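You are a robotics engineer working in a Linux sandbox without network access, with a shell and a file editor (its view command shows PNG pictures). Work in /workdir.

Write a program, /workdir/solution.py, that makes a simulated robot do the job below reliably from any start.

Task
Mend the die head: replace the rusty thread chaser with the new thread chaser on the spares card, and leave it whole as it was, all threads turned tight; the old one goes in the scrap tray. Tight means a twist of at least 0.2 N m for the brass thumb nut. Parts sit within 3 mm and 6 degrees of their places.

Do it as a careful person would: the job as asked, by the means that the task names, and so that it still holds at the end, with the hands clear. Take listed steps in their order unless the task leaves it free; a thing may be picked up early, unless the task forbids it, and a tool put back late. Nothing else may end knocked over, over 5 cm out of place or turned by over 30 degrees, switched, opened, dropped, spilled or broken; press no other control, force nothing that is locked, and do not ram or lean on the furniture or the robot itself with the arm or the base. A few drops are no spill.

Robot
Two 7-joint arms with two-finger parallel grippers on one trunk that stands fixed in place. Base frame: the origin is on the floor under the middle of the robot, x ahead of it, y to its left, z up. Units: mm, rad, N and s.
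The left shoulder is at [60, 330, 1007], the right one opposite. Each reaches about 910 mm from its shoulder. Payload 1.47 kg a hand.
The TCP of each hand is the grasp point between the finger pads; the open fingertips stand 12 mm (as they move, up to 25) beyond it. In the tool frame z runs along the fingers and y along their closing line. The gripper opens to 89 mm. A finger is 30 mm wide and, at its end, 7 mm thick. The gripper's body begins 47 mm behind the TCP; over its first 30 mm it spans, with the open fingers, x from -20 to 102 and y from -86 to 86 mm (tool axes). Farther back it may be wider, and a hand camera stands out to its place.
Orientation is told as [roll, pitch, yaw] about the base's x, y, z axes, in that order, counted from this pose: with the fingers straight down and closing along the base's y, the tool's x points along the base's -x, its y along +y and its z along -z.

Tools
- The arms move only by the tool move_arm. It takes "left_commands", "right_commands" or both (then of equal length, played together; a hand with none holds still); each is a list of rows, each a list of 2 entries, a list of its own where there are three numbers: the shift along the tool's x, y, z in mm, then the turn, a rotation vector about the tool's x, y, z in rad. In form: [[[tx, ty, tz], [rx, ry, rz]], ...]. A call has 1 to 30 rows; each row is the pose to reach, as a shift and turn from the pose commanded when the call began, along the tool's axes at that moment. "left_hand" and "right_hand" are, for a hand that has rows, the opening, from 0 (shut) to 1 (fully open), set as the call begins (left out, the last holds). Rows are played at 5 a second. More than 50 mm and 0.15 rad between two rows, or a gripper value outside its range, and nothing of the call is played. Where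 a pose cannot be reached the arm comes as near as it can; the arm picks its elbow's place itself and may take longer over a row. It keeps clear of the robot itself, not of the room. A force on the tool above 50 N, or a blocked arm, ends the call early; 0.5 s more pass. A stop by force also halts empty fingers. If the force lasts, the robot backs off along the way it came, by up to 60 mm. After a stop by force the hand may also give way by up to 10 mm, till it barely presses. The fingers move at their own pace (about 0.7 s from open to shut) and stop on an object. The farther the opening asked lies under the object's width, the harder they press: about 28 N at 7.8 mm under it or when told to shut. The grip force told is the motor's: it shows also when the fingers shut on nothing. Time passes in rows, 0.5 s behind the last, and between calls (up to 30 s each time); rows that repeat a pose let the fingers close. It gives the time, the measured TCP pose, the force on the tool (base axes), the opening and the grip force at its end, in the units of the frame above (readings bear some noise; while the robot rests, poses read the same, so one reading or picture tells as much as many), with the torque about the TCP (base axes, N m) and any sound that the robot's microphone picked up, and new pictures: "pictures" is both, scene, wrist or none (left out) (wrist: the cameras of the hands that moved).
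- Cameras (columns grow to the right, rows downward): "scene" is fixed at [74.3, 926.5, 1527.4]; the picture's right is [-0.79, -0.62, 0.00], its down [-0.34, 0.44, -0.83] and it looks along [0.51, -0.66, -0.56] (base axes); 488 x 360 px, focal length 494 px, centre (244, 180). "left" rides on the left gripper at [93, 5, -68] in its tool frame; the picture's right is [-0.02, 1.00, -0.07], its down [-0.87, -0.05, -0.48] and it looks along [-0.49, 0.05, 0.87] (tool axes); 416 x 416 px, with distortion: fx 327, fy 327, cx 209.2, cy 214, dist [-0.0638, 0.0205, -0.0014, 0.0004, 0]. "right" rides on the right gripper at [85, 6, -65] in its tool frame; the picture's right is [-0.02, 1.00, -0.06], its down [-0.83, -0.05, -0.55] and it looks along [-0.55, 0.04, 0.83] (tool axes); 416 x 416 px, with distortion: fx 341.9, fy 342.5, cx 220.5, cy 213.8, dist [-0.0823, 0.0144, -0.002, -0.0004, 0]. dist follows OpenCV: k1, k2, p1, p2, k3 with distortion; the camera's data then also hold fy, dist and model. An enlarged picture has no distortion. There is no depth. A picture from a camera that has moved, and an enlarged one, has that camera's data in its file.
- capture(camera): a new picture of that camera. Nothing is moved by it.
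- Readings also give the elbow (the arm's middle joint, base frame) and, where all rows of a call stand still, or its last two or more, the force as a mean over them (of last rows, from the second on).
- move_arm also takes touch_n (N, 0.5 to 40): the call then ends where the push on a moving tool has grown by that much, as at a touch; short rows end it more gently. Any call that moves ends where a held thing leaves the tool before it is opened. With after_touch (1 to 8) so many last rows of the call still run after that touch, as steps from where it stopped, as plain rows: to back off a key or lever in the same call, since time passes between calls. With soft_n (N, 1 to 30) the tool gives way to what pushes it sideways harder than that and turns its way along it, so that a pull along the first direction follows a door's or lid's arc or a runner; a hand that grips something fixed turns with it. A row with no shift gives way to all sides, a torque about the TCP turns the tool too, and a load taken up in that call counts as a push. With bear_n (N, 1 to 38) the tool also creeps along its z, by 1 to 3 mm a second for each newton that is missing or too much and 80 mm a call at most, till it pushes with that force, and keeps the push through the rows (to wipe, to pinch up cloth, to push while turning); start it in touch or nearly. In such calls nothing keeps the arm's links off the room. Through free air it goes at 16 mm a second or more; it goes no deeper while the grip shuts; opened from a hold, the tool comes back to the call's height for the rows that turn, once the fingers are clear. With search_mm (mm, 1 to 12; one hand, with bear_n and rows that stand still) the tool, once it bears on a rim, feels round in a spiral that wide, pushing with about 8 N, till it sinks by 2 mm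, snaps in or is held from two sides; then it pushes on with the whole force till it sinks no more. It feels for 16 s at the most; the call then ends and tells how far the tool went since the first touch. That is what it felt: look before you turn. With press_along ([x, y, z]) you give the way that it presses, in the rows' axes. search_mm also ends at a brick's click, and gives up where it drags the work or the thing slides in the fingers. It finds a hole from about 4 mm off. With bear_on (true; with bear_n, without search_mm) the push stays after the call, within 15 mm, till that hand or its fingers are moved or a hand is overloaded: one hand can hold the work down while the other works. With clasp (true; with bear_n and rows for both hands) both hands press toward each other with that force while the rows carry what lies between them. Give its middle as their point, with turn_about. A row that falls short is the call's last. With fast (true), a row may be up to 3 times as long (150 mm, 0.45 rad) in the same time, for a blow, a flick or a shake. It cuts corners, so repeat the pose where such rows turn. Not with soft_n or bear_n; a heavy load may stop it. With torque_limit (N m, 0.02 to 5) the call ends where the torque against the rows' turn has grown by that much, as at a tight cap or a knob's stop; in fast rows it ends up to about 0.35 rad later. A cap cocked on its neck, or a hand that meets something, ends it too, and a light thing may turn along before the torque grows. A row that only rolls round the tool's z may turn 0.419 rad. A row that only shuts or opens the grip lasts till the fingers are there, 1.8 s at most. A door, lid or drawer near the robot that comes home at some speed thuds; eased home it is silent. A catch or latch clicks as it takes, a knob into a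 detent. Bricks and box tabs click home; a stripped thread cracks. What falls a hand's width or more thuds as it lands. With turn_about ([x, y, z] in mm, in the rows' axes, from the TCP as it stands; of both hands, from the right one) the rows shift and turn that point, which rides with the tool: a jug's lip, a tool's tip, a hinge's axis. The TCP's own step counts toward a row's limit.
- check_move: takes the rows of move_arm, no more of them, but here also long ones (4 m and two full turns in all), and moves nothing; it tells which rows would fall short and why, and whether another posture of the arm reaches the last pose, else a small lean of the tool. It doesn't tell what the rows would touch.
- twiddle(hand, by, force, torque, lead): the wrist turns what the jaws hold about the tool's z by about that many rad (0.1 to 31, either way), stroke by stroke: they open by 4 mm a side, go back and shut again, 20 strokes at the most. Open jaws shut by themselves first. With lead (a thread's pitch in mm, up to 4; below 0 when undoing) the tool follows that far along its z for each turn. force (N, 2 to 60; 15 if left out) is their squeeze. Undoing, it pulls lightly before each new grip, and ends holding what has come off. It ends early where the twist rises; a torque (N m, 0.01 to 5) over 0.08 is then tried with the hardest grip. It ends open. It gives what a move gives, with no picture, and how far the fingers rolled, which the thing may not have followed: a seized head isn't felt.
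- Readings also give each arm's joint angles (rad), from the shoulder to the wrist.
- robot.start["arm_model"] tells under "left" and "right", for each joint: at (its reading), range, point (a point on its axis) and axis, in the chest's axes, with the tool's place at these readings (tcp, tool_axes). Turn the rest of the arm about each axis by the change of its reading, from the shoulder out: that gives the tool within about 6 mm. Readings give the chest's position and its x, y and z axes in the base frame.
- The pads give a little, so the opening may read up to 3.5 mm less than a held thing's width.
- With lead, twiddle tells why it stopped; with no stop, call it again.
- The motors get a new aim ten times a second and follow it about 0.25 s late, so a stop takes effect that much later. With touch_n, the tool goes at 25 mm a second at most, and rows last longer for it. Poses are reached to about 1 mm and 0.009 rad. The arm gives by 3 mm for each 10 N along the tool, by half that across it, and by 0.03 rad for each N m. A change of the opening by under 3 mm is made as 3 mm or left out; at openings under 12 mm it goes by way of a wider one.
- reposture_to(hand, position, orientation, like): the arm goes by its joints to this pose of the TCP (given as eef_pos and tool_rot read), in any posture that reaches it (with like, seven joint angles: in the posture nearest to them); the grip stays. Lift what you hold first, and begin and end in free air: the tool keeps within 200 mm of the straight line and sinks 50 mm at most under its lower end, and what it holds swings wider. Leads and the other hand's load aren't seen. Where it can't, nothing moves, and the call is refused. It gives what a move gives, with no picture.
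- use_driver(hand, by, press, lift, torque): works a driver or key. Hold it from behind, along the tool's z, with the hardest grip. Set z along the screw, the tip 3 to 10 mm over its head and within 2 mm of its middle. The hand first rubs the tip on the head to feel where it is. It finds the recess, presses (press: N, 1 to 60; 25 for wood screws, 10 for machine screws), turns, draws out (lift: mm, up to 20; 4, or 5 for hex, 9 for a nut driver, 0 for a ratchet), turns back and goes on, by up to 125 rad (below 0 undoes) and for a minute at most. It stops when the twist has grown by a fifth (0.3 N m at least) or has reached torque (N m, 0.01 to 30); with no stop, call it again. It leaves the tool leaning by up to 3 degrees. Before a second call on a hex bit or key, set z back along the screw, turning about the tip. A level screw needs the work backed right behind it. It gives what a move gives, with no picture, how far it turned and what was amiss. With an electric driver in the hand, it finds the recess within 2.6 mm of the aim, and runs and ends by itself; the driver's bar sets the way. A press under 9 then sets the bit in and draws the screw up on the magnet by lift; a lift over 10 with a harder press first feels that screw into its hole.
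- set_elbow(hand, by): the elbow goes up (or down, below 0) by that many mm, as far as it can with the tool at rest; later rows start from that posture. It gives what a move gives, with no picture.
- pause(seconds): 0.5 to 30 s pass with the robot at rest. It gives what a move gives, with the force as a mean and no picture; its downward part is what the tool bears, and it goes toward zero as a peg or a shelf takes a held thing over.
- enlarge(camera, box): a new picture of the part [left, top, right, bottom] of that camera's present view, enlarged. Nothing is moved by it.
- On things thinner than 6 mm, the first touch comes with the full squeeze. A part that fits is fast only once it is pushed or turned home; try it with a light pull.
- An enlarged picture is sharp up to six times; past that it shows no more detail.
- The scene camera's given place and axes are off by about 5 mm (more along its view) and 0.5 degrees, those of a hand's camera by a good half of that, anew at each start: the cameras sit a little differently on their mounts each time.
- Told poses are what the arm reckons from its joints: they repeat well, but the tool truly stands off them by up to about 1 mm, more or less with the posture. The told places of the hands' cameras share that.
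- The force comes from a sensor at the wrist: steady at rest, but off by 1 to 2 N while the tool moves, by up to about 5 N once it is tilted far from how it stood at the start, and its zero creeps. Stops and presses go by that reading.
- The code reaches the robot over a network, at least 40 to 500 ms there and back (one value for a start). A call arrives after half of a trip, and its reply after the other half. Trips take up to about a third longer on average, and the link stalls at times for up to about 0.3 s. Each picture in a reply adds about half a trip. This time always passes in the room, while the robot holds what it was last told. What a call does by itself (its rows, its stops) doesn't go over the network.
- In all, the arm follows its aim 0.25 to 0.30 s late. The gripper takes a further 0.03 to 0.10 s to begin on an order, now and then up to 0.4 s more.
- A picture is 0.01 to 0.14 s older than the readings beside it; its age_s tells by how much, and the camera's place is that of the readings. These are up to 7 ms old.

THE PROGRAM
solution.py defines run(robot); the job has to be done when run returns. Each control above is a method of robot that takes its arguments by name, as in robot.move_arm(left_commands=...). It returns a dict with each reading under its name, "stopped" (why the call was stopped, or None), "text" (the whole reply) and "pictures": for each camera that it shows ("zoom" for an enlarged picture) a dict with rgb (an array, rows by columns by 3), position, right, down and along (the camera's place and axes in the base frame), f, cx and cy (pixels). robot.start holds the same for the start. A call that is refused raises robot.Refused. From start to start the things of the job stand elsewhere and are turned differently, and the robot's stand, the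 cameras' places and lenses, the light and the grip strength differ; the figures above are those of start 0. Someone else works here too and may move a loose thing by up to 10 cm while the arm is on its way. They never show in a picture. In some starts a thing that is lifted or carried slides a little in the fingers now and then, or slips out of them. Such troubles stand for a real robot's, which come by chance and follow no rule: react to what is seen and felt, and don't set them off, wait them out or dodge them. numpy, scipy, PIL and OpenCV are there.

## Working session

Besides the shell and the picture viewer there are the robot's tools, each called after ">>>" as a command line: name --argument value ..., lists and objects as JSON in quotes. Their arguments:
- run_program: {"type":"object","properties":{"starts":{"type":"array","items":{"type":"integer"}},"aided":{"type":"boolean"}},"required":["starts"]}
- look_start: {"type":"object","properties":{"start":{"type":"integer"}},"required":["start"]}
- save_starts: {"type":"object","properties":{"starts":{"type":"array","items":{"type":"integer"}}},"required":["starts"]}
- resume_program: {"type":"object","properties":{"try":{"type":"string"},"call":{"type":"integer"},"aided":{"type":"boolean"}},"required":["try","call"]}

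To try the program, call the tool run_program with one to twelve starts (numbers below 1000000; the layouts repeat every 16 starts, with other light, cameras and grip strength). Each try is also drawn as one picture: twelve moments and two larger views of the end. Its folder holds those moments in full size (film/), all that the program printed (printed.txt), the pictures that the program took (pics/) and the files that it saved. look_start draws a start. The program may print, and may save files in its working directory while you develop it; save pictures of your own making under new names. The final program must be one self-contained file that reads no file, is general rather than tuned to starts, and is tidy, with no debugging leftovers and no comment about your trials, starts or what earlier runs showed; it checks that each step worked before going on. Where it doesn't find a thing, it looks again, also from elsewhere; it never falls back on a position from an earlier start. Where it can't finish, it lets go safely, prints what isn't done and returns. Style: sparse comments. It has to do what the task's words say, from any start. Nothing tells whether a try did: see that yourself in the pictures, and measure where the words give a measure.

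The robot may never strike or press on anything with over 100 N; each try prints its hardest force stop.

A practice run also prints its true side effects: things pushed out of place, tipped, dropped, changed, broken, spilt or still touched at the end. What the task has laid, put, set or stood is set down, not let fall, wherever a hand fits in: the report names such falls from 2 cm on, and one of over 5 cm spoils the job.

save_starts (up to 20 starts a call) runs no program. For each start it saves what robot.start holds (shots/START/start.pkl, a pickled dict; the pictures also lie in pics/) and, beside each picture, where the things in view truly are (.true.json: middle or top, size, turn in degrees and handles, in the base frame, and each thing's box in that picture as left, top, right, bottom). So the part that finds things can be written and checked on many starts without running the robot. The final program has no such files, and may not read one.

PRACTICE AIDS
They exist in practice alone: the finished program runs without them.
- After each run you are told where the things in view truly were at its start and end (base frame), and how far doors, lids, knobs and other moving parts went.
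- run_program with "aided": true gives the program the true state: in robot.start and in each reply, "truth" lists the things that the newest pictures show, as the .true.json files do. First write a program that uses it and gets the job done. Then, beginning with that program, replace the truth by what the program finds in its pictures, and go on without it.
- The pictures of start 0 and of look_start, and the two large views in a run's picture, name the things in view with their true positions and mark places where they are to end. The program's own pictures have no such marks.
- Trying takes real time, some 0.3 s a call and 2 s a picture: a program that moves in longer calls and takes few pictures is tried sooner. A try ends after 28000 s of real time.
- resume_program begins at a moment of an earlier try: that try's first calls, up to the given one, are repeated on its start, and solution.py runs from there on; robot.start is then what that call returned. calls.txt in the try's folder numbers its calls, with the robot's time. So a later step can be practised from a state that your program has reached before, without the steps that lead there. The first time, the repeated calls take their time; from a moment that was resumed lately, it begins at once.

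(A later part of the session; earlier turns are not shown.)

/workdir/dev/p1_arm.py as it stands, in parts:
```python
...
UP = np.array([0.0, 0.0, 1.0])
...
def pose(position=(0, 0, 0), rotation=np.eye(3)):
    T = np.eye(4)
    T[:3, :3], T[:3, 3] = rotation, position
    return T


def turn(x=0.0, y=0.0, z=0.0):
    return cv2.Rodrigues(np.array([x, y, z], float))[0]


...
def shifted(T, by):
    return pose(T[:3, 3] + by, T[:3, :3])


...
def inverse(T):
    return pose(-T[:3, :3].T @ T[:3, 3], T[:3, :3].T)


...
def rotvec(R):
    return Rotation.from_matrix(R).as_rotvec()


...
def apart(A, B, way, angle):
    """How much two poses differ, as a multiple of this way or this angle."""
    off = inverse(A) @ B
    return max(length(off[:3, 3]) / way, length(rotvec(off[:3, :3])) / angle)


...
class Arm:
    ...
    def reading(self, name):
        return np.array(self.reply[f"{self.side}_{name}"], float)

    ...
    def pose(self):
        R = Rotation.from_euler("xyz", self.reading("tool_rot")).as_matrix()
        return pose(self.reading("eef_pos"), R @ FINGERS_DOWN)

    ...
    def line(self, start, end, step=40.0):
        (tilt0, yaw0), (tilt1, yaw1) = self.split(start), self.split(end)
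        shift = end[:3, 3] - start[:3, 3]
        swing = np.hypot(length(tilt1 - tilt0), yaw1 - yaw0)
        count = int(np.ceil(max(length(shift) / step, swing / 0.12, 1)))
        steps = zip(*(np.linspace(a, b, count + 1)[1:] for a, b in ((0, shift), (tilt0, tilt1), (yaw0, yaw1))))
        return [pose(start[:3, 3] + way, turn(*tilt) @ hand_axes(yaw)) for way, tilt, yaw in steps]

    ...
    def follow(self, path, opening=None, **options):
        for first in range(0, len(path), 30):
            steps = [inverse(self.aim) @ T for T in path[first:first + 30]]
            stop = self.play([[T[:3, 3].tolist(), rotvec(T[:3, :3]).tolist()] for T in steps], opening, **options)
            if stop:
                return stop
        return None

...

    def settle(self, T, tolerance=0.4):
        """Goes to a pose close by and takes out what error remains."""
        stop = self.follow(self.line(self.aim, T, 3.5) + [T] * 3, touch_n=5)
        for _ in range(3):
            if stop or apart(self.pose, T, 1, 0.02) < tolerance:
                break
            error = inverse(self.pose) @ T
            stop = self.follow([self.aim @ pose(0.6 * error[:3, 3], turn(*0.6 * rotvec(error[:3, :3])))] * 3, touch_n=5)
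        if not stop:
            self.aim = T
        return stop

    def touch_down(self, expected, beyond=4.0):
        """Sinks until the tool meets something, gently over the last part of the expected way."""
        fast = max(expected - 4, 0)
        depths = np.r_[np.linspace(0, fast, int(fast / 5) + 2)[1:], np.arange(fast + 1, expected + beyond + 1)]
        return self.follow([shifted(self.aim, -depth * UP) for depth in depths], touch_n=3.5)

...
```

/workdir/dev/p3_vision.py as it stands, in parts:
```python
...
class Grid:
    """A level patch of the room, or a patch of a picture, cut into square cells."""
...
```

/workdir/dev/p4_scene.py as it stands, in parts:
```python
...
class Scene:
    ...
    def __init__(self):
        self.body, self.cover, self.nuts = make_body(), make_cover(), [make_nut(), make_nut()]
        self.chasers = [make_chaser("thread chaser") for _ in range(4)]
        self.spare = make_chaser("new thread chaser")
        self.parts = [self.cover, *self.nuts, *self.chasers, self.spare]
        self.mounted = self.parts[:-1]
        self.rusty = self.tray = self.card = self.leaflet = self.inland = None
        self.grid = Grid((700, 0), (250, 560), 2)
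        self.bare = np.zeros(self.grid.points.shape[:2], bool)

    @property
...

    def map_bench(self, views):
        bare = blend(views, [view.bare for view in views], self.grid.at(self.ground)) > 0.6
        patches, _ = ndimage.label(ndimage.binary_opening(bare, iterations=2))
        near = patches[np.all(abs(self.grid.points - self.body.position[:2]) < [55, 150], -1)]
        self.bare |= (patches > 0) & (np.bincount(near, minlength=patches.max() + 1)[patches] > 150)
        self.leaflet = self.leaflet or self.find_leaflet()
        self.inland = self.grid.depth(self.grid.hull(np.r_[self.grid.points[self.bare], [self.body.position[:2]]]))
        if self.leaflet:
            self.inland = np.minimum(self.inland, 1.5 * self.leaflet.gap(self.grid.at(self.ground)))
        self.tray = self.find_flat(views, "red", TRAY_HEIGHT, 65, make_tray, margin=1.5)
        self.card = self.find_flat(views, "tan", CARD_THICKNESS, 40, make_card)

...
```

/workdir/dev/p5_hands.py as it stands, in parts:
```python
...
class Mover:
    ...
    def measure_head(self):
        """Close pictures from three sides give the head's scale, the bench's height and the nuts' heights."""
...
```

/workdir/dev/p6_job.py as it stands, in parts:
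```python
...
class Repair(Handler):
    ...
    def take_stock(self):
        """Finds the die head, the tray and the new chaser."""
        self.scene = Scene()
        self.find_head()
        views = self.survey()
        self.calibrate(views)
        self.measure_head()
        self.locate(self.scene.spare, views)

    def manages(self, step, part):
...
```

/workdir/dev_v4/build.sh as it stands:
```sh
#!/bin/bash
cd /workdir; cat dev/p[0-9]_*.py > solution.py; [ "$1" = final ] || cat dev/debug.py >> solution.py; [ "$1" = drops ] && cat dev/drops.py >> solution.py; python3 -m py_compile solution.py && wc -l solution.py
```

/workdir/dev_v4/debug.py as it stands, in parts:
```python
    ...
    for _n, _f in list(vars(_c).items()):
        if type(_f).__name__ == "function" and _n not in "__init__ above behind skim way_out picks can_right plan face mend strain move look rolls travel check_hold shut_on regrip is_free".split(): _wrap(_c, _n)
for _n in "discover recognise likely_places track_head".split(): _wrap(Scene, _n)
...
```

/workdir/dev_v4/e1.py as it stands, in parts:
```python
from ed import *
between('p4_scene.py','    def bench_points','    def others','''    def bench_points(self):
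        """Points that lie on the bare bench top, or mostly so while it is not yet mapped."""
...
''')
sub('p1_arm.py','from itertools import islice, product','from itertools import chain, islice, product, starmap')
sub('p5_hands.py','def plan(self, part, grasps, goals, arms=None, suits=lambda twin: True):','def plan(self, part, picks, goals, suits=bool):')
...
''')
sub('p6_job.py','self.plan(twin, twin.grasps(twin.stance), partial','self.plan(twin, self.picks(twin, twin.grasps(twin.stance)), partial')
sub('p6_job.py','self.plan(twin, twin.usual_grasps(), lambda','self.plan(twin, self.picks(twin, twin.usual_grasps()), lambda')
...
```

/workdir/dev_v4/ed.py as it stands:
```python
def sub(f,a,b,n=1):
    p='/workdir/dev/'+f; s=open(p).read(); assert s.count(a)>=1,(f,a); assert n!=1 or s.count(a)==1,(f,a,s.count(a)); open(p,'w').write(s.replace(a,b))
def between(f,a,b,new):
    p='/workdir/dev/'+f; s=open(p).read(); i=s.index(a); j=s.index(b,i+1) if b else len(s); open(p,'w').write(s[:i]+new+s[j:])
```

```bash
cd /workdir/runs; grep -n -B42 -A32 "did not reach" 031_start122/log.txt | head -80 | cut -c1-200
```

```text
3370-         > risk rusty thread chaser@[664.9 -13.6 762.2 y26.4 t0.0] G[21.0 0.0 38.6 y-180.0 t180.0]w11.3h2.7
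3371-         < risk 2.07 cpu 0.0
3372-         > risk rusty thread chaser@[664.9 -13.6 762.2 y26.4 t0.0] G[21.0 0.0 38.6 y-180.0 t180.0]w11.3h2.7
3373-         < risk 2.07 cpu 0.0
3374-         > risk rusty thread chaser@[664.9 -13.6 762.2 y26.4 t0.0] G[-2.4 -4.9 40.1 y-90.0 t135.0]w33.5h2.2
3375-         < risk 2.60 cpu 0.0
3376-         > risk rusty thread chaser@[664.9 -13.6 762.2 y26.4 t0.0] G[-2.4 4.9 40.1 y90.0 t135.0]w33.5h2.2
3377-         < risk 2.60 cpu 0.0
3378-         > risk rusty thread chaser@[664.9 -13.6 762.2 y26.4 t0.0] G[-2.4 10.3 38.5 y90.0 t126.0]w33.5h2.4
3379-         < risk 2.40 cpu 0.0
3380-         > pick rusty thread chaser@[664.9 -13.6 762.2 y26.4 t0.0] (left,G[0.0 0.0 37.9 y-0.0 t180.0]w11.3h6.0,[643.8 174.1 751.1 y26.4 t0.0])
3381-           > reach_for rusty thread chaser@[664.9 -13.6 762.2 y26.4 t0.0] left G[0.0 0.0 37.9 y-0.0 t180.0]w11.3h6.0
3382-             > retire
3383-             467 l 4 [560.3 340.0 1000.4 y17.2 t179.8] e [0.3 0.  0.4] F [0.3 0.1 0.2] M 0.01 w 47.3 j [-1.3  0.7  1.6]   
3384-             469 l 10 [665.2 -13.3 869.9 y26.5 t179.7] e [0.3 0.3 0.9] F [0.4 0.4 0. ] M 0.0 w 27.3 j [0.1 1.1 1. ]   
3385-             look 33
3386-             support rusty thread chaser@[665.2 -13.8 762.2 y26.7 t0.0] s0.978 (v33) 0.88
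3387-             471 l 6 [665.2 -14.4 816.2 y26.5 t179.8] e [-0.  -0.6  1.1] F [ 0.1  0.3 -0.1] M 0.0 w 15.2 j [0.1 1.2 1. ]   
3388-             look 34
3389-             support rusty thread chaser@[665.2 -13.7 762.3 y26.3 t0.0] s0.978 (v34) 0.82
3390-             473 l 4 [665.2 -14.3 816.2 y26.5 t179.8] e [-0.  -0.6  1. ] F [0.2 0.3 0. ] M 0.0 w 15.2 j [0.1 1.2 1. ] {'touch_n': 5}  
3391-             474 l 3 [665.2 -13.2 815.3 y26.5 t179.7] e [-0.   0.1  0.7] F [ 0.3  0.3 -0.1] M 0.0 w 15.2 j [0.1 1.2 1. ] {'touch_n': 5}  
3392-             476 l 8 [665.4 -13.1 800.4 y26.5 t179.7] e [0.2 0.6 0.2] F [0.1 0.3 0.2] M 0.01 w 15.2 j [0.1 1.2 1. ] {'touch_n': 5}  
3393-           478 l 1 [665.4 -13.0 800.5 y26.5 t179.7] e [0.2 0.7 0.3] F [0.  0.4 0.2] M 0.0 w 11.7 j [0.1 1.2 1. ]   
3394-           > take rusty thread chaser@[665.2 -13.7 762.3 y26.3 t0.0]
3395-             look 35
3396-           479 l 5 [664.9 -14.0 818.2 y26.4 t179.7] e [-0.3 -0.3  0. ] F [ 0.2  0.2 -0.8] M 0.0 w 11.7 j [0.1 1.2 1. ] {'touch_n': 25}  
3397-       < fetch [643.8 174.1 751.1 y26.4 t0.0] cpu 0.7
3398-       > carry [643.8 174.1 751.1 y26.4 t0.0]
3399-         480 l 2 [665.1 -13.8 845.8 y26.4 t179.7] e [-0.1 -0.1 -0.3] F [-0.1  0.4 -1.1] M 0.0 w 11.7 j [0.1 1.2 1. ]   
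3400-         484 l 15 [644.7 174.9 805.1 y26.0 t180.0] e [ 0.2  0.5 -0.2] F [ 0.1  0.2 -0.6] M 0.01 w 11.7 j [-0.5  1.   1.1]   
3401-       look 36
3402-       > check_slide
3403-         look 37
3404-         support rusty thread chaser@[644.1 174.2 766.9 y26.0 t0.0] s0.978 (v37) 0.88
3405-         support rusty thread chaser@[645.0 174.7 766.4 y26.0 t0.8] s0.978 (v37) 0.90
3406-         support rusty thread chaser@[645.7 175.0 766.2 y26.0 t5.8] s0.978 (v37) 0.89
3407-         support rusty thread chaser@[644.3 174.4 765.6 y26.0 t5.5] s0.978 (v37) 0.84
3408-       > set_down [643.8 174.1 751.1 y26.4 t0.0] 7
3409-         485 l 2 [644.7 174.4 817.4 y26.1 t179.9] e [ 0.2 -0.  -0.1] F [ 0.1  0.3 -0.6] M 0.0 w 11.7 j [-0.5  1.   1.1]   
3410-         490 l 18 [645.2 174.8 780.2 y26.0 t180.0] e [ 0.7  0.4 -0.3] F [ 0.1  0.3 -0.4] M 0.01 w 11.7 j [-0.5  1.   1. ] {'touch_n': 3.5}  
3411-       < set_down False cpu 0.0
3412:       !! scrap Trouble("the rusty thread chaser did not reach the tray's floor")
3413-     > free_hand
3414-       491 l 3 [645.2 174.8 780.4 y26.0 t180.0] e [ 0.7  0.4 -0.1] F [ 0.2  0.4 -0.4] M 0.01 w 11.7 j [-0.5  1.   1. ]   
3415-       > park
3416-         > carry [612.2 79.1 737.0 y26.0 t0.0]
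3417-           492 l 2 [644.7 174.6 805.9 y26.0 t179.9] e [-0.5 -0.2 -0.1] F [ 0.2  0.1 -0.6] M 0.0 w 11.7 j [-0.5  1.   1. ]   
3418-           494 l 9 [613.5 79.5 822.3 y26.1 t180.0] e [0.6 0.1 0.3] F [ 0.1  0.4 -0.5] M 0.02 w 11.7 j [-0.3  1.   1.1]   
3419-         > check_slide
3420-           look 38
3421-           support rusty thread chaser@[612.6 79.0 784.1 y26.0 t0.0] s0.978 (v38) 0.88
3422-           support rusty thread chaser@[613.6 79.5 783.5 y26.0 t0.0] s0.978 (v38) 0.90
3423-           support rusty thread chaser@[614.5 80.0 783.4 y26.1 t8.0] s0.978 (v38) 0.90
3424-           support rusty thread chaser@[611.3 78.4 782.9 y26.0 t0.0] s0.978 (v38) 0.83
3425-         > set_down [612.2 79.1 737.0 y26.0 t0.0] 3.50
3426-           496 l 2 [612.5 79.4 803.2 y26.0 t180.0] e [-0.4 -0.  -0.2] F [ 0.1  0.3 -0.4] M 0.01 w 11.7 j [-0.3  1.   1. ]   
3427-           498 l 18 [613.4 78.9 775.7 y26.0 t180.0] e [0. 0. 0.] F [0.2 0.2 0.2] M 0.01 w 11.7 j [-0.3  1.   1. ] {'touch_n': 3.5} row 12 (left hand): the force on the tool changed by as much as 
3428-           > release rusty thread chaser@[612.7 78.6 737.4 y26.0 t0.0]
3429-             500 l 1 [613.4 78.9 775.7 y26.0 t180.0] e [0. 0. 0.] F [0.1 0.1 0.1] M 0.01 w 14.3 j [-0.3  1.   1. ]   
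3430-             501 l 3 [613.2 79.1 790.0 y26.0 t179.9] e [-0.2  0.2 -0.3] F [ 0.1  0.1 -0.2] M 0.01 w 14.3 j [-0.3  1.   1. ] {'touch_n': 15}  
3431-         < set_down True cpu 0.0
3432-         > check_standing rusty thread chaser@[612.7 78.6 737.4 y26.0 t0.0]
3433-           503 l 5 [613.8 79.2 869.8 y26.1 t179.9] e [0.4 0.3 0.8] F [0.3 0.3 0.2] M 0.0 w 14.3 j [-0.3  0.9  1.1]   
3434-           504 l 2 [612.9 78.6 869.1 y26.0 t180.0] e [-0.5 -0.3  0.1] F [ 0.4  0.2 -0.3] M 0.0 w 26.4 j [-0.3  0.9  1.1]   
3435-           look 39
3436-           support rusty thread chaser@[612.7 78.3 737.3 y25.9 t0.0] s0.978 (v39) 0.87
3437-     > retire
3438-       507 l 9 [407.7 339.7 999.2 y17.5 t179.7] e [-2.3 -0.3 -0.8] F [ 0.2 -0.1 -0.1] M 0.0 w 26.4 j [-1.8  1.   2.2]   
3439-     > check_head
3440-       > look_at_head
3441-         > look_round [639.97 -25.89 783.96] 90
3442-           508 l 4 [558.2 340.0 1000.3 y17.5 t179.9] e [-1.8  0.   0.3] F [-0.1  0.   0.3] M 0.01 w 26.4 j [-1.3  0.7  1.7]   
3443-           511 l 10 [641.0 -23.8 874.1 y-19.8 t174.2] e [-0.2  0.6 -0.3] F [0.4 0.2 0.6] M 0.01 w 80.3 j [-0.1  1.1  1.2]   
3444-           look 40
--
3921-         < risk 1.39 cpu 0.0
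3922-         > risk rusty thread chaser@[613.0 78.3 738.3 y26.0 t0.0] G[-2.4 16.6 32.7 y90.0 t135.0]w33.5h3.0
3923-         < risk 1.78 cpu 0.0
3924-         > risk rusty thread chaser@[613.0 78.3 738.3 y26.0 t0.0] G[-2.4 13.0 29.2 y90.0 t135.0]w33.5h6.0
```

```bash
cd /workdir/dev; cat ov.sh; ./ov.sh 031_start120 130 | head -90
```

```text
#!/bin/bash
# overview of a run's log from a pattern on
grep -n -E '(> (attempt|pick|spot|survey|set_down|remove|insert|scrap|fit_nut)|!! (EX|reach_for|check_st|check_sl|check_se|carry|offer|shut|unscrew|run_down|tighten|set_down|release|restand|pick)|< likely)' /workdir/runs/$1/log.txt | sed -E 's/: +/: /; s/thread chaser/ch/g; s/thumb //g; s/Trouble//' | cut -c1-${2:-170}
1: > attempt 
22: > survey
83: < likely_places ([676.3  184.01 738.52],[612.07 -87.58 737.59],[704.92  37.15 735.28],[754.13 243.46 750.49],[524.13 386.15 73
84: > spot new ch [676.3  184.01 738.52] (0.00,1.10,2.20)
114: > attempt  nut@[658.9 107.4 783.5 y75.1 t0.0]
117: > remove nut@[658.9 107.4 783.5 y75.1 t0.0]
213: > set_down [616.0 174.0 730.6 y133.1 t0.0] 3.50
225: > attempt  nut@[638.9 32.3 783.6 y-104.9 t0.0]
228: > remove nut@[638.9 32.3 783.6 y-104.9 t0.0]
319: !! carry ('the nut slipped out of the fingers')
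342: > spot nut@[635.1 -22.2 778.7 y160.5 t0.5] [635.21 -22.14 790.47] (0.00,1.10,2.20)
391: > remove nut@[646.7 -64.8 739.4 y3.7 t67.6]
495: > pick nut@[646.7 -64.8 739.4 y3.7 t67.6] (right,G[-13.3 1.4 27.0 y174.1 t117.0]w26.9h6.0,[634.0 -22.0 730.6 y99.6 t0.0])
525: > set_down [634.0 -22.0 730.6 y99.6 t0.0]
538: > attempt  cover@[648.9 69.6 777.5 y75.1 t0.0]
541: > remove cover@[648.9 69.6 777.5 y75.1 t0.0]
3234: > pick cover@[648.9 69.6 777.5 y75.1 t0.0] (right,G[-0.5 0.3 32.9 y-30.0 t173.1]w38.9h6.0,[750.0 -142.0 730.6 y15.1 t0.0])
3258: > set_down [750.0 -142.0 730.6 y15.1 t0.0]
3273: > attempt 
3293: > attempt  rusty ch@[634.6 94.4 756.2 y120.4 t0.0]
3296: > scrap rusty ch@[634.6 94.4 756.2 y120.4 t0.0]
3354: > pick rusty ch@[634.6 94.4 756.2 y120.4 t0.0] (left,G[0.0 0.0 38.1 y-0.0 t180.0]w11.5h6.0,[607.7 324.4 733.6 y30.4 t0.0])
3381: > set_down [607.7 324.4 733.6 y30.4 t0.0] 7
3394: > attempt  new ch@[673.1 186.4 731.3 y121.7 t0.0]
3397: > insert new ch@[673.1 186.4 731.3 y121.7 t0.0]
3415: > pick new ch@[673.1 186.4 731.3 y121.7 t0.0] (left,G[0.0 0.0 38.1 y-0.0 t180.0]w11.5h6.0,[634.8 94.0 756.2 y120.1 t0.0])
3424: !! reach_for ('the new ch is no longer under the hand')
3425: !! pick ('the new ch is no longer under the hand')
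3448: > spot new ch@[673.2 186.1 731.4 y121.5 t0.0] [674.44 183.96 742.05] (0.00,1.10,2.20)
3482: > survey
3529: < likely_places ([695.56 276.68 740.3 ],[606.22 -99.19 737.23],[753.58 247.08 750.57],[522.83 350.43 739.9 ],[524.11 386.1  
3530: > spot new ch@[673.2 186.1 731.4 y121.5 t0.0] [695.56 276.68 740.3 ] (0.00,1.10,2.20)
3564: > insert new ch@[694.0 278.7 731.0 y114.2 t0.0]
3582: > pick new ch@[694.0 278.7 731.0 y114.2 t0.0] (left,G[0.0 0.0 38.1 y-0.0 t180.0]w11.5h6.0,[634.8 94.2 756.0 y120.1 t0.0])
3655: > attempt  cover@[750.5 -142.6 730.5 y14.1 t0.0]
3658: > insert cover@[750.5 -142.6 730.5 y14.1 t0.0]
3720: > pick cover@[750.5 -142.6 730.5 y14.1 t0.0] (right,G[-0.5 0.3 32.9 y-30.0 t173.1]w38.9h6.0,[648.9 69.8 777.4 y75.1 t0.0])
3817: > attempt  nut@[616.2 172.8 730.8 y133.2 t0.0]
3820: > fit_nut nut@[616.2 172.8 730.8 y133.2 t0.0]
3854: > pick nut@[616.2 172.8 730.8 y133.2 t0.0] (left,G[0.0 0.0 39.6 y-90.0 t180.0]w26.9h6.0,[658.9 107.4 783.3 y163.2 t0.0])
4000: > attempt  nut@[632.3 -23.3 729.5 y100.8 t0.0]
4003: > fit_nut nut@[632.3 -23.3 729.5 y100.8 t0.0]
4041: > pick nut@[632.3 -23.3 729.5 y100.8 t0.0] (left,G[0.0 0.0 39.6 y-60.0 t180.0]w26.9h6.0,[639.0 32.4 783.3 y130.8 t0.0])
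4183: > attempt  rusty ch@[608.8 325.0 735.5 y31.4 t0.0]
4188: > spot rusty ch@[608.8 325.0 735.5 y31.4 t0.0] [606.67 323.69 746.12] (0.00,1.10,2.20)
```

```bash
cd /workdir/runs; sed -i '/ risk /d' 031_start*/log.txt; n=$(grep -n '> pick thumb nut@\[646.7' 031_start120/log.txt | cut -d: -f1); sed -n "$n,$((n+44))p" 031_start120/log.txt | cut -c1-200;  n=$(grep -n '> pick cover' 031_start120/log.txt | head -1| cut -d: -f1); sed -n "$((n+14)),$((n+40))p" 031_start120/log.txt | grep -v support | cut -c1-200; grep -n "support die head" 031_start122/log.txt | head -3
```

```text
       > pick thumb nut@[646.7 -64.8 739.4 y3.7 t67.6] (right,G[-13.3 1.4 27.0 y174.1 t117.0]w26.9h6.0,[634.0 -22.0 730.6 y99.6 t0.0])
         > reach_for thumb nut@[646.7 -64.8 739.4 y3.7 t67.6] right G[-13.3 1.4 27.0 y174.1 t117.0]w26.9h6.0
           397 r 4 [559.7 -339.6 999.7 y-17.1 t179.8] e [-0.3  0.4 -0.3] F [-0.7 -0.3 -0.2] M 0.0 w 80.0 j [-1.3  0.9  1.7]   
           403 r 27 [668.9 -69.0 862.6 y168.7 t175.2] e [-2.   0.7 -0. ] F [-0.3  0.  -0.5] M 0.0 w 46.8 j [-0.   1.   0.8]   
           look 32
           support thumb nut@[646.1 -65.1 738.6 y4.0 t67.6] s0.995 (v32) 0.96
           405 r 7 [663.7 -68.2 792.4 y169.2 t175.2] e [-1.9  0.7  0. ] F [-0.2  0.4 -0.7] M 0.0 w 34.7 j [-0.   1.   0.7]   
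           look 33
           support thumb nut@[645.7 -65.0 737.9 y4.3 t67.6] s0.995 (v33) 0.99
           407 r 4 [663.9 -68.3 791.9 y169.2 t175.2] e [-1.3  0.4  0.3] F [-0.2  0.  -0.3] M 0.0 w 34.7 j [-0.   1.   0.7] {'touch_n': 5}  
           408 r 3 [664.7 -67.3 792.0 y169.2 t175.2] e [-1.3  1.7  0.6] F [-0.5  0.  -0.4] M 0.0 w 34.7 j [-0.   1.1  0.7] {'touch_n': 5}  
           409 r 3 [664.3 -68.5 791.1 y169.2 t175.6] e [-2.   1.4 -0.1] F [-0.6  0.3 -0.8] M 0.0 w 34.7 j [-0.   1.1  0.8] {'touch_n': 5}  
           411 r 3 [665.2 -69.0 791.4 y169.3 t175.2] e [-1.7  1.  -0.1] F [-0.3  0.1 -0.8] M 0.01 w 34.7 j [-0.   1.1  0.8] {'touch_n': 5}  
           414 r 12 [665.9 -68.7 762.4 y169.2 t175.3] e [0.7 0.  1.8] F [-1.8 -0.4  2.7] M -0.03 w 35.3 j [-0.   1.1  0.7] {'touch_n': 5}  
           415 r 3 [666.0 -68.6 762.2 y169.1 t175.6] e [1.2 0.2 2.8] F [-2.4 -0.1  4.4] M -0.03 w 35.3 j [-0.   1.1  0.7] {'touch_n': 5}  
           416 r 3 [666.0 -68.5 762.2 y169.0 t175.8] e [1.7 0.3 3.7] F [-0.7 -0.3  5.2] M -0.02 w 35.3 j [-0.   1.1  0.7] {'touch_n': 5}  
           417 r 3 [665.8 -68.7 762.2 y169.4 t175.8] e [1.9 0.3 4.7] F [-1.  -0.1  6.5] M -0.04 w 35.3 j [-0.   1.1  0.7] {'touch_n': 5}  
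         418 r 1 [666.4 -69.2 762.9 y169.3 t175.8] e [ 1.2 -0.5  2.3] F [-1. -2.  8.] M -0.02 w 26.7 j [-0.   1.1  0.7]   
         > take thumb nut@[645.7 -65.0 737.9 y4.3 t67.6]
           look 34
         420 r 5 [663.6 -68.9 775.3 y169.4 t175.1] e [-1.6 -0.2 -3.3] F [-0.2  0.1 -1.1] M 0.0 w 26.7 j [-0.   1.1  0.7] {'touch_n': 25}  
       > carry [634.0 -22.0 730.6 y99.6 t0.0]
         421 r 1 [663.2 -68.7 789.2 y169.4 t175.1] e [-2.   0.  -3.7] F [-0.3 -0.3 -1.6] M -0.01 w 26.7 j [-0.   1.1  0.7]   
         426 r 19 [633.6 -38.2 788.1 y-86.2 t116.6] e [-1.4 -1.  -3. ] F [-0.4 -0.5 -1.2] M -0.12 w 26.7 j [-0.7  1.8  1.4]   
       > check_slide
         look 35
         support thumb nut@[632.6 -22.9 759.1 y100.0 t0.0] s0.995 (v35) 0.97
         support thumb nut@[632.7 -23.2 759.3 y100.0 t0.0] s0.995 (v35) 0.98
         support thumb nut@[632.7 -23.2 759.0 y100.0 t0.0] s0.995 (v35) 0.98
         support thumb nut@[632.7 -23.2 758.6 y100.0 t0.0] s0.995 (v35) 0.97
       > set_down [634.0 -22.0 730.6 y99.6 t0.0]
         427 r 1 [633.4 -37.7 784.9 y-86.3 t116.6] e [-1.6 -0.5 -2.6] F [-0.6 -0.4 -1.2] M -0.14 w 26.7 j [-0.7  1.8  1.4]   
         429 r 18 [633.6 -37.8 758.2 y-86.3 t116.6] e [0. 0. 0.] F [-0.5 -0.4  0.1] M -0.15 w 26.7 j [-0.7  1.8  1.4] {'touch_n': 3.5} row 11 (right hand): the force on the tool changed by as much as 
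         > release thumb nut@[632.4 -22.5 729.4 y99.6 t0.0]
           430 r 1 [633.6 -37.7 758.1 y-86.2 t116.6] e [ 0.   0.1 -0.1] F [-0.6 -0.6 -0.2] M -0.16 w 34.7 j [-0.7  1.8  1.4]   
           432 r 6 [633.6 -38.0 784.1 y-86.3 t116.6] e [-0.1 -0.2  0.1] F [-0.4 -0.2 -0.7] M -0.12 w 34.7 j [-0.7  1.7  1.4] {'touch_n': 15}  
       < set_down True cpu 0.0
       > check_standing thumb nut@[632.4 -22.5 729.4 y99.6 t0.0]
         434 r 5 [633.7 -37.6 862.9 y-86.3 t116.7] e [0.  0.2 0.3] F [-0.3 -0.8 -0.9] M -0.13 w 34.7 j [-0.8  1.6  1.5]   
         435 r 3 [637.6 -91.0 862.8 y-86.2 t116.6] e [0.  0.3 0.2] F [-0.2 -0.1 -0.9] M -0.09 w 46.8 j [-0.9  1.6  1.5]   
         look 36
         support thumb nut@[632.3 -23.3 729.5 y100.8 t0.0] s0.995 (v36) 0.95
 < attempt None cpu 11.6
 > attempt  cover@[648.9 69.6 777.5 y75.1 t0.0]
   > retire
         456 r 5 [648.7 69.2 827.0 y45.0 t173.1] e [-0.5 -0.1 -0.7] F [-0.5  0.  -4.7] M -0.02 w 38.4 j [0.1 1.2 1.1] {'touch_n': 25}  
       > carry [750.0 -142.0 730.6 y15.1 t0.0]
         456 r 1 [648.8 69.2 835.2 y45.0 t173.1] e [-0.4 -0.1 -0.1] F [-0.6 -0.1 -4.9] M -0.02 w 38.4 j [0.1 1.2 1.1]   
         461 r 18 [748.9 -142.1 793.0 y-15.5 t173.3] e [-0.3 -0.3 -0.5] F [-0.5  0.1 -4.4] M 0.0 w 38.4 j [-0.2  1.2  0.9]   
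       > check_slide
         look 40
       > set_down [750.0 -142.0 730.6 y15.1 t0.0]
         462 r 1 [748.8 -142.2 789.9 y-15.5 t173.3] e [-0.4 -0.4 -1.4] F [-0.5  0.3 -4.6] M -0.01 w 38.4 j [-0.2  1.2  0.9]   
         465 r 18 [749.3 -142.6 763.2 y-15.6 t173.3] e [0. 0. 0.] F [-0.5 -0.2 -3.3] M 0.01 w 38.4 j [-0.2  1.3  1. ] {'touch_n': 3.5} row 12 (right hand): the force on the tool changed by as much as 
         > release cover@[750.0 -142.7 730.5 y15.1 t0.0]
           466 r 1 [748.7 -141.9 763.4 y-15.6 t173.3] e [-0.6  0.7  0.2] F [-0.3  0.1 -0.6] M -0.01 w 49.9 j [-0.2  1.3  1. ]   
           468 r 4 [748.8 -141.7 779.4 y-15.6 t173.3] e [-0.5  1.   0. ] F [-0.5 -0.3 -0.9] M 0.0 w 49.9 j [-0.2  1.2  1. ] {'touch_n': 15}  
       < set_down True cpu 0.0
       > check_standing cover@[750.0 -142.7 730.5 y15.1 t0.0]
         470 r 6 [749.3 -142.1 863.0 y-15.6 t173.2] e [0.  0.6 0.4] F [-0.2  0.2 -0.6] M 0.0 w 49.9 j [-0.1  1.1  1. ]   
         471 r 2 [741.8 -139.7 862.9 y-15.6 t173.3] e [-0.7  1.3  0.3] F [-0.4  0.1 -0.9] M 0.0 w 62.0 j [-0.2  1.1  1. ]   
         look 41
     < restand None cpu 2.4
   < remove None cpu 2.4
 < attempt None cpu 2.4
 > attempt 
   > retire
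20:       support die head@[635.6 -24.1 747.1 y71.1 t0.0] s0.951 (v0,v1,v2,v3) 0.70
21:       support die head@[818.8 -87.0 755.9 y85.6 t0.0] s1.004 (v0,v1,v2,v3) 0.54
22:       support die head@[803.9 -227.6 720.9 y93.3 t0.0] s0.990 (v0,v1,v2,v3) 0.44
```

```bash
cd /workdir/dev; python3 - <<'E'
from ed import *
sub('p4_scene.py','''        self.rusty = self.tray = self.card = self.leaflet = self.inland = None
        self.grid = Grid((700, 0), (250, 560), 2)
        self.bare = np.zeros(self.grid.points.shape[:2], bool)
''','''        self.rusty = self.tray = self.card = self.leaflet = self.inland = None
        self.grid = Grid((700, 0), (250, 560), 2)
        self.bare = np.zeros(self.grid.points.shape[:2], bool)
''')
sub('p4_scene.py','''    def map_bench(self, views):
''','''    def map_bench(self, views, anew=False):
        if anew:
            self.bare, self.leaflet = np.zeros_like(self.bare), None
''')
sub('p6_job.py','''        self.measure_head()
''','''        self.measure_head()
        self.scene.map_bench(views, anew=True)
''')
between('p1_arm.py','    def settle(','    def touch_down(','''    def settle(self, T, tolerance=0.4):
        """Goes to a pose close by and takes out what error remains; a tool that bears on something is eased off it."""
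        unloaded = self.reading("force")[2]
        stop = self.follow(self.line(self.aim, T, 3.5) + [T] * 3, touch_n=5)
        for _ in range(3):
            bearing, error = self.reading("force")[2] > unloaded + 2, inverse(self.pose) @ T
            if stop or apart(self.pose, T, 1, 0.02) < tolerance and not bearing:
                break
            aim = self.aim @ pose(0.6 * error[:3, 3], turn(*0.6 * rotvec(error[:3, :3])))
            if bearing:
                aim = T = shifted(T, UP * (self.pose[2, 3] + 0.8 - T[2, 3]))
            stop = self.follow([aim] * 3, touch_n=5)
        if not stop:
            self.aim = T
        return stop

''')
sub('debug.py','way_out picks','way_out picks risk')
E
./build.sh; grep -n "self.aim = T" -B3 -A3 p1_arm.py
```

```text
1966 solution.py
201-                aim = T = shifted(T, UP * (self.pose[2, 3] + 0.8 - T[2, 3]))
202-            stop = self.follow([aim] * 3, touch_n=5)
203-        if not stop:
204:            self.aim = T
205-        return stop
206-
207-    def touch_down(self, expected, beyond=4.0):
```

>>> run_program --starts '[122,130,131,132,133,134,135,136,137,138,139,140]'

```text
start 122: the program ran to its end; ended at 1006 s after 595 calls; force stops 0; side effects: none; picture: runs/032_start122/film.png
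truly, at the start (base frame, mm): die head body middle [640.0, -26.0, 767.0], turned -109.0 degrees; thread chaser middle [617.0, -37.0, 773.0], turned -154.0 degrees; thread chaser middle [726.0, 65.0, 748.0], turned -77.0 degrees; die head cover middle [640.0, -26.0, 792.0], turned -109.0 degrees; brass thumb nut middle [653.0, 10.0, 802.0], turned -128.0 degrees; brass thumb nut middle [628.0, -62.0, 800.0], turned -109.0 degrees; scrap tray top [646.0, 174.0, 741.0], turned -58.0 degrees; spares card middle [622.0, -258.0, 741.0], turned -39.0 degrees
truly, at the end (base frame, mm): die head body middle [640.0, -26.0, 767.0], turned -109.0 degrees; thread chaser middle [663.0, -14.0, 773.0], turned 26.0 degrees; die head cover middle [640.0, -25.0, 792.0], turned -109.0 degrees; brass thumb nut middle [652.0, 11.0, 800.0], turned -46.0 degrees; brass thumb nut middle [628.0, -62.0, 801.0], turned 108.0 degrees; rusty thread chaser middle [646.0, 175.0, 752.0], turned 26.0 degrees; scrap tray top [646.0, 174.0, 741.0], turned -58.0 degrees; spares card middle [622.0, -258.0, 741.0], turned -39.0 degrees; scrap tray middle [646.0, 174.0, 750.0], turned -58.0 degrees
mishap: the thumb nut is no longer under the hand
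mishap: the new thread chaser is no longer under the hand
done: the die head is mended

start 130: the program ran to its end; ended at 944 s after 577 calls; force stops 0; side effects: none; picture: runs/032_start130/film.png
truly, at the start (base frame, mm): die head body middle [632.0, 95.0, 774.0], turned -80.0 degrees; thread chaser middle [678.0, -128.0, 754.0], turned 64.0 degrees; thread chaser middle [610.0, 110.0, 780.0], turned 145.0 degrees; die head cover middle [632.0, 95.0, 800.0], turned -80.0 degrees; brass thumb nut middle [625.0, 134.0, 810.0], turned -101.0 degrees; brass thumb nut middle [639.0, 55.0, 812.0], turned -37.0 degrees; scrap tray top [603.0, 246.0, 747.0], turned -165.0 degrees; scrap tray middle [603.0, 246.0, 755.0], turned -165.0 degrees; spares card middle [646.0, -57.0, 746.0], turned -86.0 degrees
truly, at the end (base frame, mm): die head body middle [632.0, 95.0, 774.0], turned -80.0 degrees; thread chaser middle [610.0, 110.0, 780.0], turned 145.0 degrees; die head cover middle [632.0, 95.0, 800.0], turned -80.0 degrees; brass thumb nut middle [625.0, 134.0, 809.0], turned -27.0 degrees; rusty thread chaser middle [603.0, 247.0, 758.0], turned -155.0 degrees; scrap tray top [603.0, 246.0, 747.0], turned -165.0 degrees; scrap tray middle [603.0, 246.0, 755.0], turned -165.0 degrees; spares card middle [646.0, -57.0, 746.0], turned -86.0 degrees
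done: the die head is mended

start 131: the program ran to its end; ended at 1172 s after 554 calls; force stops 0; side effects: none; picture: runs/032_start131/film.png
truly, at the start (base frame, mm): die head body middle [666.0, 125.0, 778.0], turned -9.0 degrees; thread chaser middle [588.0, -48.0, 759.0], turned 99.0 degrees; die head cover middle [666.0, 125.0, 802.0], turned -9.0 degrees; brass thumb nut middle [629.0, 131.0, 811.0], turned -49.0 degrees; brass thumb nut middle [703.0, 119.0, 810.0], turned 73.0 degrees; rusty thread chaser middle [646.0, 111.0, 783.0], turned -144.0 degrees; scrap tray top [625.0, 357.0, 753.0], turned -76.0 degrees; scrap tray middle [625.0, 357.0, 761.0], turned -76.0 degrees; spares card middle [696.0, -75.0, 752.0], turned -49.0 degrees
truly, at the end (base frame, mm): die head body middle [666.0, 125.0, 778.0], turned -9.0 degrees; die head cover middle [666.0, 124.0, 802.0], turned -9.0 degrees; brass thumb nut middle [629.0, 131.0, 810.0], turned 83.0 degrees; brass thumb nut middle [703.0, 120.0, 810.0], turned -139.0 degrees; rusty thread chaser middle [626.0, 358.0, 763.0], turned -144.0 degrees; scrap tray top [625.0, 357.0, 753.0], turned -76.0 degrees; scrap tray middle [625.0, 357.0, 761.0], turned -76.0 degrees
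mishap: the new thread chaser is no longer under the hand
mishap: the cover slipped out of the fingers
done: the die head is mended

start 132: the program ran to its end; ended at 814 s after 497 calls; force stops 0; side effects: none; picture: runs/032_start132/film.png
truly, at the start (base frame, mm): die head body middle [624.0, -6.0, 773.0], turned -85.0 degrees; thread chaser middle [700.0, -160.0, 753.0], turned -109.0 degrees; thread chaser middle [604.0, 11.0, 779.0], turned 140.0 degrees; die head cover middle [624.0, -6.0, 798.0], turned -85.0 degrees; brass thumb nut middle [620.0, 33.0, 807.0], turned -85.0 degrees; brass thumb nut middle [627.0, -45.0, 807.0], turned -85.0 degrees; rusty thread chaser middle [607.0, -26.0, 779.0], turned -130.0 degrees; scrap tray top [677.0, 210.0, 747.0], turned 136.0 degrees; spares card middle [624.0, -125.0, 746.0], turned -101.0 degrees; scrap tray middle [677.0, 210.0, 755.0], turned 136.0 degrees
truly, at the end (base frame, mm): die head body middle [624.0, -6.0, 773.0], turned -85.0 degrees; thread chaser middle [604.0, 11.0, 779.0], turned 140.0 degrees; die head cover middle [624.0, -6.0, 798.0], turned -85.0 degrees; brass thumb nut middle [620.0, 33.0, 807.0], turned -72.0 degrees; brass thumb nut middle [627.0, -45.0, 807.0], turned -43.0 degrees; rusty thread chaser middle [679.0, 210.0, 757.0], turned -160.0 degrees; scrap tray top [677.0, 210.0, 747.0], turned 136.0 degrees; scrap tray middle [677.0, 210.0, 755.0], turned 136.0 degrees; spares card middle [624.0, -125.0, 746.0], turned -101.0 degrees
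done: the die head is mended

start 133: the program ran to its end; ended at 1251 s after 688 calls; force stops 0; side effects: none; picture: runs/032_start133/film.png
truly, at the start (base frame, mm): die head body middle [686.0, -42.0, 774.0], turned -96.0 degrees; thread chaser middle [574.0, -56.0, 756.0], turned 53.0 degrees; die head cover middle [686.0, -42.0, 798.0], turned -96.0 degrees; brass thumb nut middle [690.0, -5.0, 809.0], turned 108.0 degrees; brass thumb nut middle [682.0, -79.0, 808.0], turned -114.0 degrees; scrap tray top [629.0, 161.0, 750.0], turned -124.0 degrees; scrap tray middle [629.0, 161.0, 758.0], turned -124.0 degrees; spares card middle [627.0, -214.0, 749.0], turned -98.0 degrees
truly, at the end (base frame, mm): die head body middle [686.0, -42.0, 774.0], turned -96.0 degrees; thread chaser middle [705.0, -26.0, 780.0], turned 38.0 degrees; die head cover middle [686.0, -41.0, 798.0], turned -96.0 degrees; brass thumb nut middle [689.0, -5.0, 807.0], turned -78.0 degrees; brass thumb nut middle [682.0, -79.0, 807.0], turned 49.0 degrees; rusty thread chaser middle [634.0, 163.0, 760.0], turned 39.0 degrees; scrap tray top [629.0, 161.0, 750.0], turned -124.0 degrees; spares card middle [627.0, -214.0, 749.0], turned -98.0 degrees; scrap tray middle [629.0, 161.0, 758.0], turned -124.0 degrees
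mishap: the thumb nut is no longer under the hand
done: the die head is mended

start 134: the program ran to its end; ended at 889 s after 521 calls; force stops 0; side effects: none; picture: runs/032_start134/film.png
truly, at the start (base frame, mm): die head body middle [646.0, -127.0, 769.0], turned -68.0 degrees; thread chaser middle [562.0, -1.0, 749.0], turned -99.0 degrees; die head cover middle [645.0, -127.0, 794.0], turned -69.0 degrees; brass thumb nut middle [631.0, -91.0, 804.0], turned -83.0 degrees; brass thumb nut middle [660.0, -164.0, 804.0], turned -127.0 degrees; scrap tray top [686.0, 94.0, 742.0], turned -117.0 degrees; spares card middle [661.0, -309.0, 742.0], turned -53.0 degrees
truly, at the end (base frame, mm): die head body middle [646.0, -127.0, 769.0], turned -69.0 degrees; thread chaser middle [635.0, -151.0, 775.0], turned -114.0 degrees; thread chaser middle [656.0, -103.0, 775.0], turned 66.0 degrees; die head cover middle [646.0, -128.0, 794.0], turned -69.0 degrees; brass thumb nut middle [632.0, -91.0, 803.0], turned 89.0 degrees; brass thumb nut middle [660.0, -164.0, 803.0], turned 44.0 degrees; rusty thread chaser middle [691.0, 95.0, 753.0], turned 36.0 degrees; scrap tray top [686.0, 94.0, 742.0], turned -117.0 degrees; spares card middle [661.0, -309.0, 742.0], turned -53.0 degrees; scrap tray middle [686.0, 94.0, 750.0], turned -117.0 degrees
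done: the die head is mended

start 135: the program ran to its end; ended at 1185 s after 597 calls; force stops 0; side effects: none; picture: runs/032_start135/film.png
truly, at the start (base frame, mm): die head body middle [651.0, -39.0, 767.0], turned -78.0 degrees; thread chaser middle [693.0, -236.0, 748.0], turned -124.0 degrees; die head cover middle [651.0, -39.0, 793.0], turned -78.0 degrees; brass thumb nut middle [643.0, -1.0, 804.0], turned 178.0 degrees; brass thumb nut middle [660.0, -77.0, 802.0], turned 35.0 degrees; scrap tray top [613.0, 252.0, 741.0], turned -109.0 degrees; scrap tray middle [613.0, 252.0, 749.0], turned -109.0 degrees; spares card middle [673.0, -163.0, 740.0], turned -75.0 degrees
truly, at the end (base frame, mm): die head body middle [651.0, -39.0, 767.0], turned -78.0 degrees; die head cover middle [651.0, -39.0, 793.0], turned -78.0 degrees; brass thumb nut middle [643.0, -1.0, 801.0], turned -58.0 degrees; brass thumb nut middle [659.0, -77.0, 802.0], turned -175.0 degrees; rusty thread chaser middle [614.0, 253.0, 752.0], turned 27.0 degrees; scrap tray top [613.0, 252.0, 741.0], turned -109.0 degrees; scrap tray middle [613.0, 252.0, 749.0], turned -109.0 degrees; spares card middle [673.0, -163.0, 740.0], turned -75.0 degrees
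done: the die head is mended

start 136: the program ran to its end; ended at 914 s after 511 calls; force stops 0; side effects: none; picture: runs/032_start136/film.png
truly, at the start (base frame, mm): die head body middle [648.0, 70.0, 761.0], turned -105.0 degrees; thread chaser middle [626.0, 57.0, 766.0], turned -150.0 degrees; thread chaser middle [674.0, 185.0, 741.0], turned 121.0 degrees; die head cover middle [648.0, 70.0, 786.0], turned -105.0 degrees; brass thumb nut middle [659.0, 107.0, 794.0], turned -105.0 degrees; brass thumb nut middle [638.0, 32.0, 794.0], turned -105.0 degrees; rusty thread chaser middle [636.0, 92.0, 766.0], turned 120.0 degrees; scrap tray top [603.0, 322.0, 734.0], turned -74.0 degrees; scrap tray middle [603.0, 322.0, 743.0], turned -74.0 degrees; spares card middle [643.0, -91.0, 733.0], turned -95.0 degrees
truly, at the end (base frame, mm): die head body middle [648.0, 70.0, 761.0], turned -105.0 degrees; thread chaser middle [635.0, 92.0, 766.0], turned 119.0 degrees; die head cover middle [648.0, 70.0, 786.0], turned -105.0 degrees; rusty thread chaser middle [604.0, 323.0, 745.0], turned 30.0 degrees; scrap tray top [603.0, 322.0, 734.0], turned -74.0 degrees; scrap tray middle [603.0, 322.0, 743.0], turned -74.0 degrees; spares card middle [643.0, -91.0, 733.0], turned -95.0 degrees
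done: the die head is mended

start 137: the program ran to its end; ended at 1596 s after 782 calls; force stops 0; side effects: head nut on the floor; picture: runs/032_start137/film.png
truly, at the start (base frame, mm): die head body middle [676.0, -2.0, 777.0], turned -160.0 degrees; thread chaser middle [652.0, 8.0, 783.0], turned 155.0 degrees; thread chaser middle [676.0, -233.0, 757.0], turned -156.0 degrees; die head cover middle [676.0, -3.0, 802.0], turned -160.0 degrees; brass thumb nut middle [712.0, 11.0, 811.0], turned -160.0 degrees; brass thumb nut middle [639.0, -16.0, 812.0], turned 123.0 degrees; scrap tray top [672.0, 239.0, 751.0], turned 18.0 degrees; scrap tray middle [672.0, 239.0, 759.0], turned 18.0 degrees; spares card middle [616.0, -165.0, 750.0], turned -69.0 degrees
truly, at the end (base frame, mm): die head body middle [675.0, -2.0, 777.0], turned -160.0 degrees; thread chaser middle [652.0, 9.0, 783.0], turned 155.0 degrees; die head cover middle [675.0, -2.0, 803.0], turned -160.0 degrees; brass thumb nut middle [638.0, -15.0, 811.0], turned 17.0 degrees; rusty thread chaser middle [673.0, 239.0, 757.0], turned -145.0 degrees; scrap tray top [672.0, 239.0, 751.0], turned 18.0 degrees; spares card middle [616.0, -165.0, 750.0], turned -69.0 degrees; scrap tray middle [672.0, 239.0, 759.0], turned 18.0 degrees
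mishap: the rusty thread chaser slipped out of the fingers
mishap: the cover does not go home
mishap: the cover slipped out of the fingers
mishap: the left arm fell short
mishap: the thumb nut slipped out of the fingers
given up: the thumb nut was not found
not done: screw both thumb nuts tight

start 138: the program ran to its end; ended at 1074 s after 565 calls; force stops 0; side effects: none; picture: runs/032_start138/film.png
truly, at the start (base frame, mm): die head body middle [640.0, -26.0, 767.0], turned -109.0 degrees; thread chaser middle [617.0, -37.0, 773.0], turned -154.0 degrees; thread chaser middle [726.0, 65.0, 748.0], turned -77.0 degrees; thread chaser middle [629.0, -3.0, 773.0], turned 116.0 degrees; die head cover middle [640.0, -26.0, 792.0], turned -109.0 degrees; brass thumb nut middle [653.0, 10.0, 802.0], turned -128.0 degrees; brass thumb nut middle [628.0, -62.0, 800.0], turned -109.0 degrees; scrap tray top [646.0, 174.0, 741.0], turned -58.0 degrees; spares card middle [622.0, -258.0, 741.0], turned -39.0 degrees; scrap tray middle [646.0, 174.0, 750.0], turned -58.0 degrees
truly, at the end (base frame, mm): die head body middle [640.0, -26.0, 767.0], turned -109.0 degrees; thread chaser middle [663.0, -15.0, 773.0], turned 25.0 degrees; thread chaser middle [629.0, -3.0, 773.0], turned 116.0 degrees; die head cover middle [640.0, -26.0, 792.0], turned -108.0 degrees; brass thumb nut middle [652.0, 10.0, 800.0], turned -56.0 degrees; brass thumb nut middle [628.0, -62.0, 801.0], turned 134.0 degrees; rusty thread chaser middle [647.0, 174.0, 752.0], turned 26.0 degrees; scrap tray top [646.0, 174.0, 741.0], turned -58.0 degrees; spares card middle [622.0, -258.0, 741.0], turned -39.0 degrees; scrap tray middle [646.0, 174.0, 750.0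], turned -58.0 degrees
done: the die head is mended

start 139: the program ran to its end; ended at 834 s after 501 calls; force stops 0; side effects: none; picture: runs/032_start139/film.png
truly, at the start (base frame, mm): die head body middle [679.0, 16.0, 763.0], turned -75.0 degrees; thread chaser middle [592.0, -46.0, 744.0], turned -64.0 degrees; die head cover middle [679.0, 16.0, 787.0], turned -75.0 degrees; brass thumb nut middle [670.0, 52.0, 797.0], turned 4.0 degrees; brass thumb nut middle [689.0, -21.0, 797.0], turned 33.0 degrees; scrap tray top [626.0, 230.0, 737.0], turned -103.0 degrees; spares card middle [692.0, -143.0, 736.0], turned -111.0 degrees; scrap tray middle [626.0, 230.0, 745.0], turned -103.0 degrees
truly, at the end (base frame, mm): die head body middle [679.0, 16.0, 763.0], turned -75.0 degrees; thread chaser middle [701.0, 3.0, 768.0], turned -30.0 degrees; die head cover middle [679.0, 16.0, 787.0], turned -75.0 degrees; brass thumb nut middle [669.0, 52.0, 796.0], turned 13.0 degrees; brass thumb nut middle [689.0, -21.0, 796.0], turned 41.0 degrees; rusty thread chaser middle [626.0, 231.0, 748.0], turned 30.0 degrees; scrap tray top [626.0, 230.0, 737.0], turned -103.0 degrees; scrap tray middle [626.0, 230.0, 745.0], turned -103.0 degrees; spares card middle [692.0, -143.0, 736.0], turned -111.0 degrees
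mishap: the cover slipped out of the fingers
done: the die head is mended

start 140: the program ran to its end; ended at 1372 s after 441 calls; force stops 0; side effects: head chaser on the floor; picture: runs/032_start140/film.png
truly, at the start (base frame, mm): die head body middle [660.0, 27.0, 759.0], turned -124.0 degrees; thread chaser middle [631.0, -85.0, 741.0], turned -54.0 degrees; die head cover middle [660.0, 27.0, 783.0], turned -124.0 degrees; brass thumb nut middle [681.0, 58.0, 793.0], turned -177.0 degrees; brass thumb nut middle [640.0, -4.0, 794.0], turned 165.0 degrees; scrap tray top [607.0, 179.0, 734.0], turned -59.0 degrees; scrap tray middle [607.0, 179.0, 742.0], turned -59.0 degrees; spares card middle [619.0, -159.0, 733.0], turned -95.0 degrees
truly, at the end (base frame, mm): die head body middle [660.0, 27.0, 759.0], turned -124.0 degrees; thread chaser middle [636.0, 22.0, 765.0], turned -169.0 degrees; thread chaser middle [665.0, 2.0, 765.0], turned -79.0 degrees; thread chaser middle [685.0, 31.0, 765.0], turned 11.0 degrees; thread chaser middle [-584.0, -870.0, -4.0], turned -91.0 degrees; die head cover middle [724.0, 234.0, 739.0], turned -124.0 degrees; brass thumb nut middle [707.0, 120.0, 742.0], turned -91.0 degrees; brass thumb nut middle [584.0, -37.0, 742.0], turned -69.0 degrees; rusty thread chaser middle [606.0, 179.0, 745.0], turned 11.0 degrees; scrap tray top [607.0, 179.0, 734.0], turned -59.0 degrees; scrap tray middle [607.0, 179.0, 742.0], turned -59.0 degrees; spares card middle [619.0, -159.0, 733.0], turned -95.0 degrees
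mishap: the new thread chaser slipped out of the fingers
stopped: the new thread chaser was not found
not done: put in the new thread chaser, put the cover back, screw both thumb nuts tight
```

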